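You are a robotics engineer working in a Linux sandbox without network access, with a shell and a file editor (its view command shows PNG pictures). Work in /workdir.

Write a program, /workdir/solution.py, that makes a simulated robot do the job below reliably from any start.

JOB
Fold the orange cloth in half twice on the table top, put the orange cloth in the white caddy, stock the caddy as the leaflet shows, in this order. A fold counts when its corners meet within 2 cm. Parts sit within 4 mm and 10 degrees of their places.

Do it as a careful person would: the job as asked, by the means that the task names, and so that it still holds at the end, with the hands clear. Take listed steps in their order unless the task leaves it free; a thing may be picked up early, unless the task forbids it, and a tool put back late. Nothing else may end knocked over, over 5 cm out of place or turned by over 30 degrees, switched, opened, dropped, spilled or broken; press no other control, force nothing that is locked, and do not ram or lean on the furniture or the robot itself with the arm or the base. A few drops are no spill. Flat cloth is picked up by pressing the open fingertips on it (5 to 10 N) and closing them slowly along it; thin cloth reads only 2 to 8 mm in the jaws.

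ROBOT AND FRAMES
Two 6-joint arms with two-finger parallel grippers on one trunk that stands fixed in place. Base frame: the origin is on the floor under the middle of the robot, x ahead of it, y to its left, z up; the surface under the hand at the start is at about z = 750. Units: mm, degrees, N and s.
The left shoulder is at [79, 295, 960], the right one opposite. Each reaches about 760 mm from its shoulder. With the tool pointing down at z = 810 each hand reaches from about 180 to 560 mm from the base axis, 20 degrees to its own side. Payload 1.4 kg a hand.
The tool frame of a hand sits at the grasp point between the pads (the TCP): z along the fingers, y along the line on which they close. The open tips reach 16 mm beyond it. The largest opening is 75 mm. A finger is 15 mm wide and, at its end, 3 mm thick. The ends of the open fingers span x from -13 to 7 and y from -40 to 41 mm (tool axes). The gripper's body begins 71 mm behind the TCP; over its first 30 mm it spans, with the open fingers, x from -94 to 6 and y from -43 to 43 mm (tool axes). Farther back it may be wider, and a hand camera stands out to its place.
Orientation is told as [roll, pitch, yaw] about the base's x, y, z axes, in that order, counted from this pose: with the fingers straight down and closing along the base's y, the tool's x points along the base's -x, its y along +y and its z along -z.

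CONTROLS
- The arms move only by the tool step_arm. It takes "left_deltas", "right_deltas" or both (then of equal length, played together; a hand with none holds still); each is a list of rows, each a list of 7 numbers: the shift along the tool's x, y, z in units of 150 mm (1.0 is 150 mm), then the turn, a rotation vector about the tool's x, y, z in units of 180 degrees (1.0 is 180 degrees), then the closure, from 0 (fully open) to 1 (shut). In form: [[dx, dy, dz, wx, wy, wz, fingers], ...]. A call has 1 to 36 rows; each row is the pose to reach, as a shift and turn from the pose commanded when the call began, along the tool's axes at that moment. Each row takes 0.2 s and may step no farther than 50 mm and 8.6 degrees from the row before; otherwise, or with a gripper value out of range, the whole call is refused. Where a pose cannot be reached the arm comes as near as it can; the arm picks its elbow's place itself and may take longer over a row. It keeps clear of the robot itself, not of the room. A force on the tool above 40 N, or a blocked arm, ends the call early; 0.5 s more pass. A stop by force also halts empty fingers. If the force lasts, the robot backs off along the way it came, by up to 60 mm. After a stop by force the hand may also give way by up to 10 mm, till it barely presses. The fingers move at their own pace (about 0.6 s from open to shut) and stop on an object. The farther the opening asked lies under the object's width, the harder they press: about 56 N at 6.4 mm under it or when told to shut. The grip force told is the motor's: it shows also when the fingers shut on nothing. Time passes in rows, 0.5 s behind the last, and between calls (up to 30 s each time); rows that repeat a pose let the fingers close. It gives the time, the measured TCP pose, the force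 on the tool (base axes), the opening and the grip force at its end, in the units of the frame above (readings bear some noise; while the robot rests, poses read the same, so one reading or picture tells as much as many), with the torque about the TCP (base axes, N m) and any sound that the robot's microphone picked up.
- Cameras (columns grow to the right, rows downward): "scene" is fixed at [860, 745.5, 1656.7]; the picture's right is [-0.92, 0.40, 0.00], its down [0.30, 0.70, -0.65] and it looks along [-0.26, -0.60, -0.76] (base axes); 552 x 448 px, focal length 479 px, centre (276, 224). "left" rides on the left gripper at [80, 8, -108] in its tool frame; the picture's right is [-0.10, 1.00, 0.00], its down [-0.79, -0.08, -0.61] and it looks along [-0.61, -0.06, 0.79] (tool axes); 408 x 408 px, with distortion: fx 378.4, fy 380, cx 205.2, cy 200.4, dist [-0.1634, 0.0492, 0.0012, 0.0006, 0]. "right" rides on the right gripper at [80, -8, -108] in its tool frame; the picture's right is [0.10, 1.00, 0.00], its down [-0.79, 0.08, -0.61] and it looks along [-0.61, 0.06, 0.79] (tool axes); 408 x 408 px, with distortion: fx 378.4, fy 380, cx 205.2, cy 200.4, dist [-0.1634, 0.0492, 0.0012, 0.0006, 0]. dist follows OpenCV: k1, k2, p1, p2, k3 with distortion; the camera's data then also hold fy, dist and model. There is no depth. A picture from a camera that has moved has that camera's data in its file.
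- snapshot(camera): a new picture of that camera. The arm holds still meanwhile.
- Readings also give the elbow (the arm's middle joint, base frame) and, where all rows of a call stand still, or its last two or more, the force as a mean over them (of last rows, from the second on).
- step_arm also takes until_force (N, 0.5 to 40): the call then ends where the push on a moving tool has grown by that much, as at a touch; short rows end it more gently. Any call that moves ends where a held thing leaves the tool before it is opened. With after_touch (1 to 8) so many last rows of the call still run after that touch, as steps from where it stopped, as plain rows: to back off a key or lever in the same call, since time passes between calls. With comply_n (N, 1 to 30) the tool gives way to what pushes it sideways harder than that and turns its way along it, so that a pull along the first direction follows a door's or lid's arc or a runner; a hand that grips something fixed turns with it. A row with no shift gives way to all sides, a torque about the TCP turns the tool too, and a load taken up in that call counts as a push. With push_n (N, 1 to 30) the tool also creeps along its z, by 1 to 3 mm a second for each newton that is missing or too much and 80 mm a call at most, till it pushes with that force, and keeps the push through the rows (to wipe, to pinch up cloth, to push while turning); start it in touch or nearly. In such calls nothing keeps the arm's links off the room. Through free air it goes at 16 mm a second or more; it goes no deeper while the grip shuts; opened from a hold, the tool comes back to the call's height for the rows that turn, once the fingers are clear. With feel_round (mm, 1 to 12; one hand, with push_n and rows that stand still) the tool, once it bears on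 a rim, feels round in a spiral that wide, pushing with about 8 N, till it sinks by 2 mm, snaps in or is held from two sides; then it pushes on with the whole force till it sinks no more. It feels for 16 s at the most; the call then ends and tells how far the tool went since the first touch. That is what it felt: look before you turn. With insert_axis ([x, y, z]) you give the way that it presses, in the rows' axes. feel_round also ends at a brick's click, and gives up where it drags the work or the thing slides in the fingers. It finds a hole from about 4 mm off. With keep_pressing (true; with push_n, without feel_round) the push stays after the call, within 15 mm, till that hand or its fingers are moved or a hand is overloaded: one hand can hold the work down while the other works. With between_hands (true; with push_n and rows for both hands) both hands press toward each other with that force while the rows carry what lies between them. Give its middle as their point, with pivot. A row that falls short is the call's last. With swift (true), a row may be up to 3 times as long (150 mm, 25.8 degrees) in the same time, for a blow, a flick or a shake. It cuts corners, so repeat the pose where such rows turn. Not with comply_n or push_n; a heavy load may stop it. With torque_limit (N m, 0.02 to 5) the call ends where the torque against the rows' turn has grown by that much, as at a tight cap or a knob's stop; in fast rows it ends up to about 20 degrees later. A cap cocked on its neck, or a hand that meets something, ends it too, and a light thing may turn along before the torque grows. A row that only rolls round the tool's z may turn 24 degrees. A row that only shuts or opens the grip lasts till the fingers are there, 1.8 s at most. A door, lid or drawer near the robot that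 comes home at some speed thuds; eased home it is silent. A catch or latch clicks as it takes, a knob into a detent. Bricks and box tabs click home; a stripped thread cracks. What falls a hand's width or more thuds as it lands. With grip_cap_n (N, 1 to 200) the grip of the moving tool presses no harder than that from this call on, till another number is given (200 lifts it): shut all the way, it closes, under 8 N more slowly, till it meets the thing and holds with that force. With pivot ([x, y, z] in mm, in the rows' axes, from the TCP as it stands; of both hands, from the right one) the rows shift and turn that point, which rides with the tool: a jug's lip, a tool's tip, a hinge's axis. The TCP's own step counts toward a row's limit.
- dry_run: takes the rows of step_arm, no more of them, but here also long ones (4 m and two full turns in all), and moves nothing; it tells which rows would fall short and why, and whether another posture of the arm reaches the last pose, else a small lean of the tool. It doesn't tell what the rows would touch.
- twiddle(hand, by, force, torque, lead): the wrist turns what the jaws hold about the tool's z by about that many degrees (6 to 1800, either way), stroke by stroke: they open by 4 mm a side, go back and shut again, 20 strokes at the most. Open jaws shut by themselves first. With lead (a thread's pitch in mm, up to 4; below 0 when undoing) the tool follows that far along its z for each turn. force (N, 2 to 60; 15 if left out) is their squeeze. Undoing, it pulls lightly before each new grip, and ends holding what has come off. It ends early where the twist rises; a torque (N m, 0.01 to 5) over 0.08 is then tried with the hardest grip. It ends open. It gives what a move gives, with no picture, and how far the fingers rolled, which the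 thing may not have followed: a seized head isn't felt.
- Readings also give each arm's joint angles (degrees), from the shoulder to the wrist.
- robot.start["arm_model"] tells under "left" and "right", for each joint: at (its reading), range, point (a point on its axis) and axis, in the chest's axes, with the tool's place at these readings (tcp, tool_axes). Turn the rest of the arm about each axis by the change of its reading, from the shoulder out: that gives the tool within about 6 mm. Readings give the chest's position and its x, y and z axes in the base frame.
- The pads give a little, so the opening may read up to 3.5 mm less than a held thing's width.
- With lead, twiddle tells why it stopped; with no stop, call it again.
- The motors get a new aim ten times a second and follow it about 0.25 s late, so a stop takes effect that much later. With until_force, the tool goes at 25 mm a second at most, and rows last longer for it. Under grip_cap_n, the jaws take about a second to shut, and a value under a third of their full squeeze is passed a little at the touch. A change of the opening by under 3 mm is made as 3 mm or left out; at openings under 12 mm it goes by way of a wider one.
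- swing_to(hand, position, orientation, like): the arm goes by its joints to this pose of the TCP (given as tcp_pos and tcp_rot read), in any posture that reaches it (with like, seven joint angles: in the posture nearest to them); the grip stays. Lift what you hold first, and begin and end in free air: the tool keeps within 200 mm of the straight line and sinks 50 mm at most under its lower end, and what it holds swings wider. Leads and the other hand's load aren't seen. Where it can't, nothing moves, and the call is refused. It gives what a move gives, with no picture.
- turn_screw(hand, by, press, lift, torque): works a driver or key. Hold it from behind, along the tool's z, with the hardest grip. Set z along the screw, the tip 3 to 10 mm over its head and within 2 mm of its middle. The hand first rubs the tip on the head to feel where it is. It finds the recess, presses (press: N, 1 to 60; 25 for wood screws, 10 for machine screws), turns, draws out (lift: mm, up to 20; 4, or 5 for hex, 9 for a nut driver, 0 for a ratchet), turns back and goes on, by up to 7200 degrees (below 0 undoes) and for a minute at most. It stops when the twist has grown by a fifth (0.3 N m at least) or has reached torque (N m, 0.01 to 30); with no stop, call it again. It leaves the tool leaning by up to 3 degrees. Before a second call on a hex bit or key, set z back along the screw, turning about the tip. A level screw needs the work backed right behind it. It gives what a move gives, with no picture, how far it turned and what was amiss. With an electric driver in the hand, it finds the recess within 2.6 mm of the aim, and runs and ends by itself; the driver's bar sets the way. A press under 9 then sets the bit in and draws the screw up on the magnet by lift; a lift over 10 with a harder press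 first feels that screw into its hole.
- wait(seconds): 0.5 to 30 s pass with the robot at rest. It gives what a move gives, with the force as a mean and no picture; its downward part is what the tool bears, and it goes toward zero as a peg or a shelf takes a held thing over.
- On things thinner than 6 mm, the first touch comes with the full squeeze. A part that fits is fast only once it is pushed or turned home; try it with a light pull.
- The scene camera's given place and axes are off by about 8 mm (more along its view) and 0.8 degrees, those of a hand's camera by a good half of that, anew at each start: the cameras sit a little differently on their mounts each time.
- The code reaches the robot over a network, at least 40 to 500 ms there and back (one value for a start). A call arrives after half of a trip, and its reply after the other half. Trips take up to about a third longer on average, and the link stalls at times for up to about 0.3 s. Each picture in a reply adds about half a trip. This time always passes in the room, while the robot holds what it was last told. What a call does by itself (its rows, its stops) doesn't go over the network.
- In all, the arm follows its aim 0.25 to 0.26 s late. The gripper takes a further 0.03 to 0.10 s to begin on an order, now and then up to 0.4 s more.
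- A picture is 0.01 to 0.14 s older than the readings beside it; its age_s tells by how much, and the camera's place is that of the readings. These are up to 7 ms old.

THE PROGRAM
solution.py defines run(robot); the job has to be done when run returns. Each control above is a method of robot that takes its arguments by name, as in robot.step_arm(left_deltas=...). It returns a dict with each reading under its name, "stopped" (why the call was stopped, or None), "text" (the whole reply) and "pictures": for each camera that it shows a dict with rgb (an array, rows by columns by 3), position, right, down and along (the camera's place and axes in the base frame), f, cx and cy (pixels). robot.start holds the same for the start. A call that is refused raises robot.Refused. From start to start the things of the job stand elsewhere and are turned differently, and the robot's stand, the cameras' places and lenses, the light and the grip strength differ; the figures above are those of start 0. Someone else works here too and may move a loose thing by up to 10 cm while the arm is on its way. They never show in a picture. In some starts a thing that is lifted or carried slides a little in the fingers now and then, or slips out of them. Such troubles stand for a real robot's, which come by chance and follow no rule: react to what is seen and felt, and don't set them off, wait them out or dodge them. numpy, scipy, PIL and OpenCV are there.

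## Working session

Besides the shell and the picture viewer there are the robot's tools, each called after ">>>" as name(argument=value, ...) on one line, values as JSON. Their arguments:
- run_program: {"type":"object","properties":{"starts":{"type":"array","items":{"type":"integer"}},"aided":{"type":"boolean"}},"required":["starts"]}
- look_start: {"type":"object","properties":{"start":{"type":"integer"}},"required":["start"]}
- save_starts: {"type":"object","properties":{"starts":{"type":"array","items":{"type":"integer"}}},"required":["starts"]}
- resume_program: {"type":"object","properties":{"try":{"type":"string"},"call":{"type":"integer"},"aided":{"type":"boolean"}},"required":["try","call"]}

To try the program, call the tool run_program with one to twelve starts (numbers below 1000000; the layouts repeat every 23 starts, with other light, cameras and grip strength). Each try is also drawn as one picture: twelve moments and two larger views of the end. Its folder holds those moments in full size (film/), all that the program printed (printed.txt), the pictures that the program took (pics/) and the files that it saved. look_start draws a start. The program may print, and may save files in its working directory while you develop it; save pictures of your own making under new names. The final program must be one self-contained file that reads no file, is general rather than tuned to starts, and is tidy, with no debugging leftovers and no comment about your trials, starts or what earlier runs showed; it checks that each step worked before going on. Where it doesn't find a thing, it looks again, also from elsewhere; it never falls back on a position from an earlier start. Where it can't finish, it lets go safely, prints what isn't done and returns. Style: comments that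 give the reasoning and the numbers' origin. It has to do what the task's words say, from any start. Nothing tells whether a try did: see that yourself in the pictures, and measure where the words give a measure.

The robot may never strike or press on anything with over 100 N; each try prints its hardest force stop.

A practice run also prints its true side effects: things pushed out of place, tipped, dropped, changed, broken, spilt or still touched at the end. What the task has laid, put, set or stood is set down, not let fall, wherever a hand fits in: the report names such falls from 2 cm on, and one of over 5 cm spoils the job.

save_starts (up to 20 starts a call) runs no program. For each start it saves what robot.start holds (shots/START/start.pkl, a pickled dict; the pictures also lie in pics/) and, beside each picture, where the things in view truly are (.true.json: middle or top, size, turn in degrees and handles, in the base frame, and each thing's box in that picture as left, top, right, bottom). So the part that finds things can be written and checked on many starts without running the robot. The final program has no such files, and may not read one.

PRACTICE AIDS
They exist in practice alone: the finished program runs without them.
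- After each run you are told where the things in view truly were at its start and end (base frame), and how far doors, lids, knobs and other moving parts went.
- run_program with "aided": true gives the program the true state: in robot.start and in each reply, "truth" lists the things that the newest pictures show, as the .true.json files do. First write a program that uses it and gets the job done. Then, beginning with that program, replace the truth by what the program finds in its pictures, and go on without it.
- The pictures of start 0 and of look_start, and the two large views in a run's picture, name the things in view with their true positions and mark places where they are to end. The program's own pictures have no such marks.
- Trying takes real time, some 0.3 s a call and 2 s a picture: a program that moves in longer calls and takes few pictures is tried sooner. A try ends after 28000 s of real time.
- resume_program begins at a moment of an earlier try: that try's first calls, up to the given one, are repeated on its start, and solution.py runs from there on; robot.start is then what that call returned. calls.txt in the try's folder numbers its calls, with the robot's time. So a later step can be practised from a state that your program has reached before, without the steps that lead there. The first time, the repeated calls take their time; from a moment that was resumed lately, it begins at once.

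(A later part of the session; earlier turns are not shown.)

```bash
cd /workdir && ls && wc -l src/*.py exp/*.py && cat mk.sh && cat src/10_geometry.py src/20_arm.py
```

```text
an1.py
an10.py
an11.py
an2.py
an3.py
an4.py
an5.py
an6.py
an7.py
an8.py
an9.py
exp
fake.py
lay.py
mk.sh
mont.py
old
pics
runs
shots
show.py
solution.py
src
start0
t_caddy.py
t_survey.py
tab.py
tmp
zoom.py
   167 src/10_geometry.py
   204 src/20_arm.py
   166 src/25_shape.py
   149 src/30_view.py
   132 src/40_caddy.py
   249 src/50_survey.py
   201 src/60_parts.py
   240 src/65_kit.py
   182 src/80_stock.py
    26 exp/base0.py
    75 exp/base1.py
    77 exp/c2.py
   115 exp/cl.py
    73 exp/common.py
    52 exp/dbg.py
    20 exp/e1.py
    40 exp/e10.py
    31 exp/e11.py
     5 exp/e12.py
    27 exp/e13.py
    12 exp/e14.py
    21 exp/e2.py
    39 exp/e3.py
    63 exp/e4.py
    72 exp/e5.py
    21 exp/e6.py
    29 exp/e7.py
    36 exp/e8.py
    31 exp/e9.py
    24 exp/o1.py
     8 exp/tail.py
     1 exp/v.py
  2588 total
#!/bin/bash
# mk.sh [exp/file.py] : tmp/sol.py = all modules + debug helpers (+ experiment); tmp/lib.py = modules alone
cat src/*.py > tmp/lib.py
cat src/*.py exp/dbg.py $@ exp/tail.py > tmp/sol.py
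import copy

import cv2
import numpy as np
from scipy.optimize import least_squares
from scipy.spatial.transform import Rotation

# ------------------------------------------------------------------ geometry

TABLE_Z = 750.0
X, Y, Z = np.eye(3)
FINGERS_DOWN = np.diag([-1.0, 1.0, -1.0])    # the tool's axes at roll = pitch = yaw = 0


def vec(*values):
    return np.array(values, float)


def norm(v):
    return np.linalg.norm(v, axis=-1)


def unit(v):
    return v / (norm(v)[..., None] + 1e-12)


def at_height(p, z):
    return vec(p[0], p[1], z)


def heading(v):
    return np.degrees(np.arctan2(v[..., 1], v[..., 0]))


def toward(deg):
    return about(Z, deg)[..., 0]


def wrap(deg, period=360.0):
    return (deg + period / 2) % period - period / 2


def grid(*ranges):
    """All combinations of the values, one per row."""
    return np.stack(np.meshgrid(*ranges, indexing="ij"), -1).reshape(-1, len(ranges)).astype(float)


def turn(rotvec):
    """Matrices of rotation vectors given in degrees."""
    rotvec = np.radians(np.asarray(rotvec, float))
    if rotvec.ndim == 1:
        return cv2.Rodrigues(rotvec)[0]
    return Rotation.from_rotvec(rotvec.reshape(-1, 3)).as_matrix().reshape(*rotvec.shape, 3)


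def about(axis, deg):
    return turn(np.multiply.outer(deg, axis))


def turn_of(matrix):
    return Rotation.from_matrix(matrix).as_rotvec(degrees=True)


def tool(azimuth, tilt=0.0, roll=0.0):
    """Tool axes with the fingers leaning by `tilt` toward `azimuth`, rolled about their length."""
    return about(Z, azimuth) @ about(-Y, tilt) @ about(Z, roll) @ FINGERS_DOWN


def from_rpy(rpy):
    return Rotation.from_euler("xyz", rpy, degrees=True).as_matrix() @ FINGERS_DOWN


def to_rpy(axes):
    return Rotation.from_matrix(axes @ FINGERS_DOWN).as_euler("xyz", degrees=True)


# A pose is (place, axes). Most functions here also take many poses at once, as a pair of arrays.

def compose(a, b):
    return a[0] + (a[1] @ b[0][..., None])[..., 0], a[1] @ b[1]


def relative(a, b):
    """Pose b as seen from pose a."""
    return (b[0] - a[0]) @ a[1], a[1].T @ b[1]


def carried(pose, points):
    """Where points are that ride with a pose."""
    return pose[0] + points @ pose[1].T


def shifted(pose, shift):
    return pose[0] + shift, pose[1]


def nudged(pose, change):
    """A pose shifted by change[:3] and turned by change[3:], both in the axes it is told in."""
    return pose[0] + change[:3], turn(change[3:]) @ pose[1]


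def stacked(poses):
    return tuple(map(np.array, zip(*poses)))


def chosen(poses, index):
    return poses[0][index], poses[1][index]


def blend(a, b, share):
    """The pose at `share` of the straight way from pose a to pose b."""
    return a[0] + share * (b[0] - a[0]), a[1] @ turn(share * turn_of(a[1].T @ b[1]))


def apart(a, b):
    """Distance in mm and angle in degrees between two poses."""
    return norm(a[0] - b[0]), np.degrees(np.arccos(np.clip(((a[1] * b[1]).sum() - 1) / 2, -1, 1)))


def jacobian(function, x, step=1e-3):
    here = function(x)
    return here, np.stack([(function(x + step * e) - here) / step for e in np.eye(len(x))], -1)


# The arm in closed form, with the lengths and ranges of robot.start["arm_model"]: a turret, three
# pitch joints in one upright plane, then a swing and a roll of the wrist.
TURRET = {"left": vec(60, 300, 960), "right": vec(60, -300, 960)}
SHOULDER_OUT, UPPER_ARM, FOREARM, WRIST_LINK, FOREARM_BEND = 20.0, 264.0, 252.2, 74.0, 13.76
WRIST_IN_TOOL = vec(-44, 0, -166.3)
# The elbow's lower bound keeps 10 degrees from the stretched arm, where it cannot be steered.
JOINT_LOW = vec(-140, -88, FOREARM_BEND + 10, -88, 2, -118)
JOINT_HIGH = vec(140, 118, 175, 88, 178, 118)


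def links(q):
    """Unit vectors along the upper arm, the forearm and the wrist's link."""
    pitch = np.radians(np.cumsum(q[..., 1:4], -1) - vec(0, FOREARM_BEND, 0))[..., None]
    return np.sin(pitch) * toward(q[..., 0])[..., None, :] + np.cos(pitch) * Z


def forward(side, q):
    wrist = TURRET[side] + SHOULDER_OUT * toward(q[..., 0]) + vec(UPPER_ARM, FOREARM, WRIST_LINK) @ links(q)
    axes = about(Z, q[..., 0]) @ about(Y, q[..., 1:4].sum(-1)) @ about(X, q[..., 4] - 90) @ about(Z, q[..., 5])
    return wrist - axes @ WRIST_IN_TOOL, axes


def inverse(side, pose):
    """Joint angles for a pose, elbow up. Beyond reach, the elbow's angle runs on below its bound."""
    wrist = pose[0] + pose[1] @ WRIST_IN_TOOL - TURRET[side]
    azimuth = heading(wrist)
    m = about(Z, -azimuth) @ pose[1]
    pitch = np.arctan2(m[..., 0, 2], m[..., 2, 2]) % (2 * np.pi)
    out = norm(wrist[..., :2]) - SHOULDER_OUT - WRIST_LINK * np.sin(pitch)
    up = wrist[..., 2] - WRIST_LINK * np.cos(pitch)
    c = (out ** 2 + up ** 2 - UPPER_ARM ** 2 - FOREARM ** 2) / (2 * UPPER_ARM * FOREARM)
    bend = np.where(c < 1, np.arccos(np.clip(c, -1, 1)), 1 - c)
    shoulder = np.arctan2(out, up) - np.arctan2(FOREARM * np.sin(bend), UPPER_ARM + FOREARM * np.cos(bend))
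    shoulder, elbow = np.degrees(shoulder), np.degrees(bend) + FOREARM_BEND
    swing = 90 - np.degrees(np.arcsin(np.clip(m[..., 1, 2], -1, 1)))
    roll = np.degrees(np.arctan2(m[..., 1, 0], m[..., 1, 1]))
    return np.stack([azimuth, shoulder, elbow, np.degrees(pitch) - shoulder - elbow, swing, roll], -1)


def joint_room(q):
    """Degrees left to each joint's nearer limit."""
    return np.minimum(q - JOINT_LOW, JOINT_HIGH - q)


# ------------------------------------------------------------------ moving the arms

class Trouble(Exception):
    """A step that cannot be carried out as planned."""


FULL_GAP = 75.0
ROW_MM, ROW_DEG, MAX_ROWS = 48.0, 8.3, 36    # just inside the limits of step_arm
# Friction lets each joint trail its command by about this many degrees. These are first guesses:
# every free move refines them.
JOINT_PLAY = vec(0.42, 1.1, 0.95, 0.9, 0.85, 0.85)
JOINT_GIVE = vec(0.5, 0.5, 0.42, 2.2, 3.5, 3.5)    # degrees per N m, from pressing on the table
# The gears' slack: a link stays this far behind its motor (measured with the hand cameras).
BACKLASH = vec(0.2, 0.07, 0.05, 0.05, 0.1, 0.1)
# Why the tool is not where it is read, each with its usual size: zero errors of the six joints
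# (degrees), shift (mm) and turn of the tool, shift and turn of the arm's foot.
FLAW_SIZES = np.r_[0.6, 0.6, 0.9, 2.0, 1.6, 1.2, [2.5] * 3, 0.4, 0.4, 0.9, [3.0] * 3, 0.6, 0.6, 0.3]
FLAW_GROUPS = [6, 9, 12, 15]


def flawed(side, q, flaws):
    joint, tool_shift, tool_turn, base_shift, base_turn = np.split(flaws, FLAW_GROUPS)
    place, axes = forward(side, q + joint)
    foot = turn(base_turn)
    return TURRET[side] + base_shift + (place + axes @ tool_shift - TURRET[side]) @ foot.T, foot @ axes @ turn(tool_turn)


def sample(ways, speed):
    """One pose per 0.2 s row along straight pieces through equally many poses per way, easing in and out."""
    spans = np.max([[max(mm / (0.2 * speed), deg / np.clip(0.06 * speed, 3, 7), 1e-3)
                     for mm, deg in map(apart, way[:-1], way[1:])] for way in ways], 0)
    marks = np.r_[0, np.cumsum(spans)]
    steps = np.r_[0.5, np.ones(int(np.ceil(marks[-1] - 1.3))), 0.55, 0.25] if marks[-1] > 1.3 else np.ones(2)
    where = np.interp(np.cumsum(steps) / steps.sum() * marks[-1], marks, np.arange(len(marks)))
    index = np.minimum(where.astype(int), len(marks) - 2)
    return [[blend(way[i], way[i + 1], w - i) for i, w in zip(index, where)] for way in ways]


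class Arm:
    """One arm. Poses given to it and taken from it are true ones, not the motors' readings."""

    def __init__(self, robot, side):
        self.robot, self.side = robot, side
        self.flaws = np.zeros(len(FLAW_SIZES))
        self.opening = FULL_GAP
        self.load = np.zeros((0, 4))    # what the hand holds, as balls in tool axes
        # Per joint: the middle and the half width of its play, their covariance, and the side of
        # the play (-1 to 1) that the command is on.
        self.play = np.c_[np.zeros(6), JOINT_PLAY]
        self.play_cov = np.tile(np.diag([0.05, 0.03]), (6, 1, 1))
        self.lead = np.zeros(6)
        self.take(robot.start)
        self.command = self.reading

    def take(self, reply):
        def get(name):
            return reply[f"{self.side}_{name}"]
        self.reading = vec(*get("tcp_pos")), from_rpy(get("tcp_rot"))
        self.force, self.gap = vec(*get("wrist_force")), get("finger_gap")

    @property
    def q(self):
        return inverse(self.side, self.reading)

    @property
    def pose(self):
        return flawed(self.side, self.q - BACKLASH * self.lead, self.flaws)

    def joints(self, pose):
        """The motor angles that truly give this pose."""
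        joint, tool_shift, tool_turn, base_shift, base_turn = np.split(self.flaws, FLAW_GROUPS)
        back = turn(-base_turn)
        axes = back @ pose[1] @ turn(-tool_turn)
        place = TURRET[self.side] + (pose[0] - TURRET[self.side] - base_shift) @ back.T - axes @ tool_shift
        return inverse(self.side, (place, axes)) - joint

    def bearing(self, point):
        return heading(point - TURRET[self.side])

    def commands(self, path):
        """The poses to command so that the joints, trailing by their play, follow the path."""
        middle, half = self.play.T
        self.lead = np.clip((inverse(self.side, self.command) - self.q - middle) / half, -1, 1)
        before, aims = self.q - BACKLASH * self.lead, []
        for pose, q in zip(path, self.joints(stacked(path))):
            if joint_room(q).min() < -4:
                raise Trouble(f"the {self.side} arm cannot reach {pose[0].round()}")
            self.lead = np.clip(self.lead + (q - before) / 0.1, -1, 1)
            aims.append(q + middle + self.lead * (half + BACKLASH))
            before = q
        return list(zip(*forward(self.side, np.array(aims))))

    def learn(self, q_before):
        """Kalman step: a joint that has just moved freely trails by one half of its play."""
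        trail = inverse(self.side, self.command) - self.q
        travel = abs(self.q - q_before)
        self.play_cov += np.eye(2) * 0.003 * min(1 + travel.max() / 8, 4)
        for j in np.flatnonzero((travel > 0.2) & (abs(self.lead) > 0.99)):
            h = vec(1, self.lead[j])
            # Stick and slip scatter it by 0.2 degrees; after a fast move the joint is still creeping.
            noise = 0.04 + (travel[j] / 25) ** 2
            gain = self.play_cov[j] @ h / (h @ self.play_cov[j] @ h + noise)
            self.play[j] += gain * (trail[j] - h @ self.play[j])
            self.play_cov[j] -= np.outer(gain, h @ self.play_cov[j])
        self.play[:, 1] = np.clip(self.play[:, 1], 0.4 * JOINT_PLAY, 2 * JOINT_PLAY)

    def row(self, command, opening):
        place, axes = self.command
        return np.r_[axes.T @ (command[0] - place) / 150, turn_of(axes.T @ command[1]) / 180,
                     1 - opening / FULL_GAP].tolist()

    def move(self, *poses, speed=200, opening=None, free=True, **options):
        """Goes through the poses at `speed` mm/s. Returns why it was stopped, or None."""
        if opening is not None:
            self.opening = opening
        return glide({self: poses}, speed, free, **options)

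    def arc(self, start, goal):
        """Poses on the way on which every joint turns evenly; it stays within reach if its ends do."""
        a, b = self.joints(start), self.joints(goal)
        return list(zip(*flawed(self.side, np.linspace(a, b, int(abs(b - a).max() / 5) + 2)[1:], self.flaws)))

    def settle(self, pose, within=1.0, tries=2):
        for _ in range(tries):
            mm, deg = apart(self.pose, pose)
            if mm < within and deg < 0.6 * within:
                break
            self.move(pose, speed=60)

    def relax(self):
        """Ends a push where the hand has got to, so that it does not spring on when it comes free."""
        self.move(self.pose, speed=60, free=False)

    def leaning(self, pose, point, force):
        """The pose to aim at so that the hand, held at `pose`, pushes with `force` at `point` (tool axes).
        Aiming straight into the table instead would make the soft wrist skid."""
        q = self.joints(pose)

        def place(q):
            return carried(flawed(self.side, q, self.flaws), point)

        torques = force @ jacobian(place, q)[1] * np.degrees(1e-3)
        return flawed(self.side, np.clip(q + JOINT_GIVE * torques, JOINT_LOW, JOINT_HIGH), self.flaws)

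    def swing(self, pose):
        """A move by the joints. Its aim is absolute, so it also makes the command known exactly."""
        q_before, q = self.q, self.joints(pose)
        self.lead = np.sign(q - q_before)
        command = forward(self.side, q + self.play[:, 0] + self.lead * self.play[:, 1])
        self.take(self.robot.swing_to(hand=self.side, position=command[0].tolist(),
                                      orientation=to_rpy(command[1]).tolist()))
        self.command = command
        self.learn(q_before)


def drive(paths, free=True, **options):
    """Plays equally long paths, given by arm. Returns why they were stopped, or None."""
    arms = list(paths)
    q_before = [arm.q for arm in arms]
    rows = [tuple(arm.command for arm in arms)]
    for goal in zip(*[arm.commands(paths[arm]) for arm in arms]):
        last = rows[-1]
        n = int(max(max(mm / ROW_MM, deg / ROW_DEG) for mm, deg in map(apart, last, goal))) + 1
        rows += [tuple(blend(a, b, k / n) for a, b in zip(last, goal)) for k in range(1, n + 1)]
    for first in range(1, len(rows), MAX_ROWS):
        part = rows[first:first + MAX_ROWS]
        deltas = {arm.side + "_deltas": [arm.row(r[i], arm.opening) for r in part] for i, arm in enumerate(arms)}
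        reply = arms[0].robot.step_arm(**deltas, **options)
        stopped = reply["stopped"] or ("out of reach" if "out of reach" in reply["text"] else None)
        for i, arm in enumerate(arms):
            arm.take(reply)
            arm.command = part[-1][i]
            if stopped and "measured one" in stopped:
                arm.command = arm.reading
            elif stopped:
                # The command then rests on the rows' way, level with the tool.
                way = [r[i] for r in rows[first - 1:first + MAX_ROWS]]
                way = [blend(a, b, s) for a, b in zip(way[:-1], way[1:]) for s in np.linspace(0, 1, 12)]
                arm.command = min(way, key=lambda pose: np.dot(apart(pose, arm.reading), (1, 0.3)))
                arm.play_cov[:, 0, 0] += 0.3
        if stopped:
            return stopped
    if free:
        for arm, q in zip(arms, q_before):
            arm.learn(q)
    return None


def glide(ways, speed, free=True, **options):
    """Takes each arm through its poses, all in step."""
    return drive(dict(zip(ways, sample([[arm.pose, *way] for arm, way in ways.items()], speed))), free, **options)


def grip(openings, **options):
    """Plays a row for each opening, given by arm, and leaves the arms' commands as they are."""
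    deltas = {arm.side + "_deltas": [arm.row(arm.command, o) for o in rows] for arm, rows in openings.items()}
    reply = next(iter(openings)).robot.step_arm(**deltas, **options)
    for arm, rows in openings.items():
        arm.take(reply)
        arm.opening = rows[-1]
        if reply["stopped"]:
            arm.command, arm.opening = arm.reading, np.clip(arm.gap, 0, FULL_GAP)
    return reply["stopped"]
```

```bash
cd /workdir && cat src/25_shape.py src/30_view.py
```

```text
# ------------------------------------------------------------------ keeping clear

# The hand as balls (x, y, z, radius) in tool axes, after pictures of it. For a finger, y counts
# outward from its pad.
FINGER_BALLS = np.array([(x, out, z, r) for z, out, r, xs in (
    (13, 1.5, 3, (-2, 4)), (0, 2, 4, (-13, -4, 4)), (-15, 3, 5, (-22, -9, 4)), (-32, 5, 7, (-32, -14, 4)),
    (-50, 9, 10, (-55, -35, -15, 3)), (-61, 12, 12, (-92, -72, -50, -25, 0))) for x in xs], float)
BODY_BALLS = np.array([*[(x, y, -78, 16) for x in (-80, -44, -8) for y in (-30, 0, 30)],
                       *[(-44, 0, z, 31) for z in (-105, -135, -165, -185)], (-82, 0, -100, 25),
                       *[(x, 0, -108, 8) for x in (0, 20, 40, 60)], (80, 0, -108, 24)], float)
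TIP_BALLS = 10    # so many of the first balls are the fingers' ends
FINGERTIPS = vec(2, 0, 16)
SIGHT = unit(vec(-0.42, 0, 0.91))    # tool axes: the middle of what the camera sees past the open fingers
# Where a hand waits: drawn back to its own side, out of the other's way and of the scene camera's view.
PARKED = {"left": (vec(230, 470, 1000), tool(20, 20)), "right": (vec(230, -470, 1000), tool(-20, 20))}


def body(arm, pose, gap):
    """The hand, its load and the forearm as balls in the base frame."""
    finger = FINGER_BALLS + vec(0, gap / 2, 0, 0)
    hand = np.vstack([np.stack([finger, finger * vec(1, -1, 1, 1)], 1).reshape(-1, 4), BODY_BALLS, arm.load])
    # Back from the wrist: one ball on its link and six along the forearm.
    back = np.array([(0, 0, 0.6 * WRIST_LINK), *[(0, s, WRIST_LINK) for s in range(0, 260, 50)]])
    forearm = (pose[0] + pose[1] @ WRIST_IN_TOOL)[..., None, :] - back @ links(inverse(arm.side, pose))
    centres = np.concatenate([pose[0][..., None, :] + hand[:, :3] @ pose[1].swapaxes(-1, -2), forearm], -2)
    radii = np.broadcast_to(np.r_[hand[:, 3], [40] * len(back)], centres.shape[:-1])
    return np.concatenate([centres, radii[..., None]], -1)


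def clearance(balls, others):
    """For each ball, the air between it and the nearest of the others."""
    a, b = balls[..., :3], others[..., :3]
    squares = (a * a).sum(-1)[..., None] + (b * b).sum(-1)[..., None, :] - 2 * a @ b.swapaxes(-1, -2)
    return (np.sqrt(np.maximum(squares, 0)) - others[..., None, :, 3]).min(-1) - balls[..., 3]


def box(pose, xs, ys, zs):
    """A box over these ranges in a pose's frame, as its middle's pose and its half sizes."""
    low, high = np.array([xs, ys, zs], float).T
    return (carried(pose, (low + high) / 2), pose[1]), (high - low) / 2


def off_box(balls, pose, half):
    beyond = abs((balls[..., :3] - pose[0]) @ pose[1]) - half
    return norm(np.maximum(beyond, 0)) + np.minimum(beyond.max(-1), 0) - balls[..., 3]


def placed(point, axes, anchor=FINGERTIPS):
    """The pose with these axes that brings `anchor` (tool axes) to `point`."""
    place = point - (axes @ anchor[..., None])[..., 0]
    return place, np.broadcast_to(axes, (*place.shape, 3))


def fingertips(arm):
    return carried(arm.pose, FINGERTIPS)


class Room:
    """What the hands keep clear of, by name: boxes, and things made of balls. Its frame has its origin
    on the table's near edge, x along that edge to the right and y into the table."""

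    def __init__(self, arms):
        self.arms, self.frame = arms, None
        base = np.zeros(3), np.eye(3)
        # The robot's beam and turrets reach as far as dry_run lets a hand come. Until the table has
        # been searched, the hands stay above bottle height.
        self.boxes = {"beam": [box(base, (-100, 170), (-440, 440), (755, 855))],
                      "unknown": [box(base, (0, 2000), (-2000, 2000), (0, TABLE_Z + 125))]}
        self.things = {"turrets": np.array([(*place[:2], z, 75) for place in TURRET.values() for z in (880, 940)])}

    def at(self, x, y, z=0.0):
        return carried(self.frame, np.stack(np.broadcast_arrays(x, y, z), -1))

    def local(self, points):
        return (points - self.frame[0]) @ self.frame[1]

    def other(self, arm):
        return next(other for other in self.arms.values() if other is not arm)

    def air(self, balls, but=()):
        """For each ball of a hand, the air around it. The fingers' ends may touch the table."""
        gaps = [clearance(balls, np.vstack([thing for name, thing in self.things.items() if name not in but]))]
        for name, boxes in self.boxes.items():
            for one in boxes if name not in but else ():
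                gaps.append(off_box(balls, *one))
                if name == "table":
                    gaps[-1] += 4    # its height is well known
                    gaps[-1][..., :TIP_BALLS] = 100
        return np.min(gaps, 0)

    def misfits(self, arm, pose, gap, but=(), margin=10):
        """By how much a pose comes too near to the joints' limits and to all that is not named in `but`."""
        balls, other = body(arm, pose, gap), self.other(arm)
        out = [6 - joint_room(arm.joints(pose)), (margin - self.air(balls, but)) / 3]
        if other.side not in but:
            out.append(crowding(balls, body(other, other.pose, other.gap)))
        return np.maximum(np.concatenate(out, -1), 0)

    def strain(self, *args, **options):
        return (self.misfits(*args, **options) ** 2).sum(-1)

    def contrive(self, wishes, gap, like=None, but=()):
        """Turns each hand as little as need be about its fingertips, so that it is within reach and
        clear. A wish is (point, axes) by arm. Returns the poses by arm."""
        but = (*but, *(arm.side for arm in wishes))

        def poses(x):
            return {arm: placed(point, axes @ turn(x[..., 3 * i:3 * i + 3]))
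                    for i, (arm, (point, axes)) in enumerate(wishes.items())}

        def misses(x):
            tried = poses(x)
            out = [x / 30, *[self.misfits(arm, pose, gap, but) for arm, pose in tried.items()]]
            if len(tried) == 2:
                out.append(crowding(*[body(arm, pose, gap) for arm, pose in tried.items()]))
            return np.concatenate(out, -1)

        def slope(step):
            tried = misses(start + step + 0.01 * np.eye(len(step) + 1, len(step), -1))
            return (tried[1:] - tried[0]).T / 0.01

        start = np.concatenate([turn_of(axes.T @ like[arm][1]) if like else np.zeros(3)
                                for arm, (_, axes) in wishes.items()])
        fit = least_squares(lambda step: misses(start + step), 0 * start, slope, x_scale=10, ftol=1e-3, max_nfev=25)
        return poses(start + fit.x)

    def route(self, arm, goal, but=()):
        """The clearest of the ways that rise, go over by the joints and come down, and its strain."""
        start, gap = arm.pose, max(arm.gap, arm.opening)
        ends = self.strain(arm, stacked([start, goal]), gap, but, margin=18).max()    # no way avoids these
        best = (np.inf, None, None)
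        for up, down in sorted(grid(*[(0, 45, 95, 150, 210)] * 2), key=sum):
            way = [*[shifted(start, h * Z) for h in np.arange(up, 0, -25)[::-1]],
                   *arm.arc(shifted(start, up * Z), shifted(goal, down * Z)),
                   *[shifted(goal, h * Z) for h in np.arange(0, down, 25)[::-1]]]
            over = len(np.arange(up, 0, -25)), len(way) - len(np.arange(0, down, 25))
            strains = self.strain(arm, stacked(way), gap, but, margin=18)
            # Going straight up or down beside a thing is safe at any distance, crossing is not.
            strain = max(strains.max() - ends, 0) + strains[over[0]:over[1] - 1].sum()
            best = min(best, (strain + (up + down) / 150, strain, way), key=lambda option: option[0])
            if best[0] < (up + down) / 150 + 0.3:
                break
        return best[2], best[1]

    def travel(self, arm, goal, but=(), opening=None, speed=230):
        """Takes a hand through free air to a pose; an empty other hand that is in the way is parked."""
        other = self.other(arm)
        way, _ = self.route(arm, goal, (*but, other.side))
        if crowding(body(arm, stacked(way), arm.gap), body(other, other.pose, other.gap)).any():
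            if other.opening > 0:
                self.park(other)
            way, _ = self.route(arm, goal, but)
        stopped = arm.move(*way, speed=speed, opening=opening)
        if stopped:
            raise Trouble(f"the {arm.side} hand was stopped on its way: {stopped}")

    def park(self, arm):
        if apart(arm.pose, PARKED[arm.side])[0] > 40:
            arm.move(*self.route(arm, PARKED[arm.side])[0], speed=230, opening=FULL_GAP)


def crowding(balls, others):
    """By how much two arms are too near. The robot's own check refuses moves from about 35 mm on."""
    return np.maximum(50 - clearance(balls, others), 0) / 4

# ------------------------------------------------------------------ pictures

def pick(image, spots):
    """The image's values at fractional pixel places (..., 2); zero outside it."""
    flat = spots.reshape(-1, 2).astype(np.float32)
    sheet = np.vstack([flat, np.zeros((1000 - len(flat) % 1000, 2), np.float32)]).reshape(-1, 1000, 2)
    values = cv2.remap(image, sheet, None, cv2.INTER_LINEAR, borderMode=cv2.BORDER_CONSTANT)
    return values.reshape(-1, *image.shape[2:])[:len(flat)].reshape(spots.shape[:-1] + image.shape[2:])


def slopes(image, blur):
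    smooth = cv2.GaussianBlur(image, (0, 0), blur)
    return cv2.Sobel(smooth, -1, 1, 0) / 8, cv2.Sobel(smooth, -1, 0, 1) / 8


class View:
    """A picture, its lens and the pose of its camera (axes: right, down, along)."""

    def __init__(self, picture):
        self.rgb = np.asarray(picture["rgb"])
        # The root makes edges in dark and in bright parts count alike.
        self.tone = np.sqrt(self.rgb.astype(np.float32) + 4)
        self.size = vec(*self.rgb.shape[1::-1])
        self.focal = vec(picture["f"], picture.get("fy", picture["f"]))
        self.centre = vec(picture["cx"], picture["cy"])
        self.dist = vec(*picture.get("dist", np.zeros(5)))
        self.pose = vec(*picture["position"]), np.array([picture[k] for k in ("right", "down", "along")], float).T
        self.clear = np.ones(self.rgb.shape[:2], np.float32)    # 0 where the hand is in the way

    def project(self, points, pose=None):
        place, axes = pose or self.pose
        p = (points - place) @ axes
        x, y = np.moveaxis(p[..., :2] / np.maximum(p[..., 2:], 1e-3), -1, 0)
        x, y = np.clip(x, -1.2, 1.2), np.clip(y, -1.2, 1.2)      # the lens model holds only near the picture
        k1, k2, p1, p2 = self.dist[:4]
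        r2 = x * x + y * y
        gain = 1 + k1 * r2 + k2 * r2 * r2
        return np.stack([x * gain + 2 * p1 * x * y + p2 * (r2 + 2 * x * x),
                         y * gain + p1 * (r2 + 2 * y * y) + 2 * p2 * x * y], -1) * self.focal + self.centre

    def rays(self, spots):
        ideal = (np.asarray(spots, float).reshape(-1, 1, 2) - self.centre) / self.focal
        flat = cv2.undistortPoints(ideal, np.eye(3), self.dist)[:, 0]
        return unit(np.c_[flat, np.ones(len(flat))] @ self.pose[1].T)

    def on_level(self, spots, z):
        rays = self.rays(spots)
        return self.pose[0] + rays * ((z - self.pose[0][2]) / np.minimum(rays[:, 2], -0.02))[:, None]

    def shows(self, spots):
        return pick(self.clear, spots) > 0.99

    def without(self, balls):
        """This view with the balls (x, y, z, radius) marked as being in the way."""
        view = copy.copy(self)
        view.clear = self.clear.copy()
        depths = (balls[:, :3] - self.pose[0]) @ self.pose[1][:, 2]
        for spot, depth, radius in zip(self.project(balls[:, :3]), depths, balls[:, 3]):
            if depth > radius:
                cv2.circle(view.clear, spot.round().astype(int).tolist(), int(self.focal[0] * radius / depth) + 3, 0, -1)
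        return view

    def across(self, points, tangents, pose=None):
        """Where edge points lie in the picture, and the unit steps across their edges there."""
        spots = self.project(points, pose)
        along = unit(self.project(points + 0.1 * tangents, pose) - spots)
        return spots, np.c_[along[:, 1], -along[:, 0]]

    def edges(self, image, spots, steps, reach, strength):
        """The strongest edge within `reach` pixels of each spot, and a weight from 0 to 1 for it.
        `strength` rates the image's slope along the step; 1 stands for a clear edge."""
        offsets = np.arange(-reach - 0.5, reach + 0.51, 0.25)
        profile = pick(image, spots[:, None] + steps[:, None] * offsets[:, None])
        rating = strength(profile[:, 4:] - profile[:, :-4])
        best = rating.argmax(1)
        found = spots + steps * offsets[best + 2][:, None]
        inside = (best > 0) & (best < rating.shape[1] - 1) & self.shows(found - 2 * steps) & self.shows(found + 2 * steps)
        return found, np.clip(rating.max(1), 0, 1) * inside


def robust_fit(misses, x, scale, prior=None, rounds=4):
    """Gauss-Newton with Cauchy weights. Returns x, the last misses and the information matrix."""
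    for _ in range(rounds):
        miss, slope = jacobian(misses, x)
        weight = 1 / (1 + (miss / scale) ** 2)
        information = slope.T @ (slope * weight[:, None]) + 1e-6 * np.eye(len(x))
        pull = slope.T @ (weight * miss)
        if prior is not None:
            middle, spread = prior
            information, pull = information + np.diag(spread ** -2.0), pull + (x - middle) * spread ** -2.0
        x = x - np.linalg.solve(information, pull)
    return x, misses(x), information


# One finger's outline as the hand camera sees it, in tool axes; y counts outward from its pad.
FINGER_OUTLINE = vec((13, 17, -50), (9.5, 6, -14), (7, 2.7, 16), (7, 0, 16), (-4, 0, 16), (-18, 0, 0),
                     (-29.5, 0, -18), (-40.3, 0, -35))


def finger_outlines(gap):
    return [(FINGER_OUTLINE + gap / 2 * Y) * vec(1, side, 1) for side in (-1, 1)]


def stated_mount(robot, side):
    """The camera's pose in the tool frame as the robot states it."""
    tool_pose = vec(*robot.start[side + "_tcp_pos"]), from_rpy(robot.start[side + "_tcp_rot"])
    place, axes = relative(tool_pose, View(robot.start["pictures"][side]).pose)
    return place, Rotation.from_matrix(axes).as_matrix()


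def true_mount(views, mount):
    """The camera's pose in the tool frame, from the outline of the open fingers in its pictures."""
    points, tangents = [], []
    for outline in finger_outlines(FULL_GAP):
        for a, b, n, first in zip(outline[:-1], outline[1:], (8, 10, 1, 4, 5, 5, 5), (0.4, 0, 0, 0, 0, 0, 0)):
            points.append(a + (first + (1 - first) * (np.arange(n) + 0.5) / n)[:, None] * (b - a))
            tangents.append(np.tile(unit(b - a), (n, 1)))
    points, tangents = np.vstack(points), np.vstack(tangents)
    lens, axes = views[0], mount[1]
    steps = lens.across(points, tangents, mount)[1]
    # The mount may be off by 12 mm sideways and twice that along the view: try a grid first.
    shifts = grid(range(-12, 13), range(-12, 13), range(-24, 25, 2)) @ axes.T
    tried = lens.project(points - shifts[:, None], mount)
    score = 0
    for view in views[:3]:
        du, dv = slopes(view.tone, 2.0)
        score += np.minimum(norm(pick(du, tried) * steps[:, :1] + pick(dv, tried) * steps[:, 1:]), 0.5).sum(1)
    x = np.r_[shifts[score.argmax()], 0, 0, 0]
    images = [cv2.GaussianBlur(view.tone, (0, 0), 0.9) for view in views]
    for reach in (4, 2.5, 2):
        spots, steps = lens.across(points, tangents, nudged(mount, x))
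        found, weight = map(np.array, zip(*[lens.edges(image, spots, steps, reach, lambda d: norm(d) / 0.6)
                                            for image in images]))
        x = robust_fit(lambda x: (((lens.project(points, nudged(mount, x)) - found) * steps).sum(-1) * weight).ravel(),
                       x, 0.7, (np.zeros(6), np.r_[[20] * 3, [0.3 / np.sqrt(len(views))] * 3]))[0]
    return nudged(mount, x)


def hide_hand(view, mount, gap):
    """Marks the fingers and the gripper's body as not clear."""
    hidden = np.zeros(view.clear.shape, np.uint8)
    for outline, side in zip(finger_outlines(gap), (-1, 1)):
        ring = np.vstack([(13, side * (gap / 2 + 24), -66), outline, (-58, side * gap / 2, -62), (13, side * gap / 2, -66)])
        ring = np.vstack([np.linspace(a, b, 5) for a, b in zip(ring[:-1], ring[1:])])
        cv2.fillPoly(hidden, [view.project(ring, mount).round().astype(np.int32)], 1)
    hidden[int(view.project(vec(8, 0, -60), mount)[1]) - 10:] = 1
    view.clear = 1 - cv2.dilate(hidden, np.ones((7, 7))).astype(np.float32)
```

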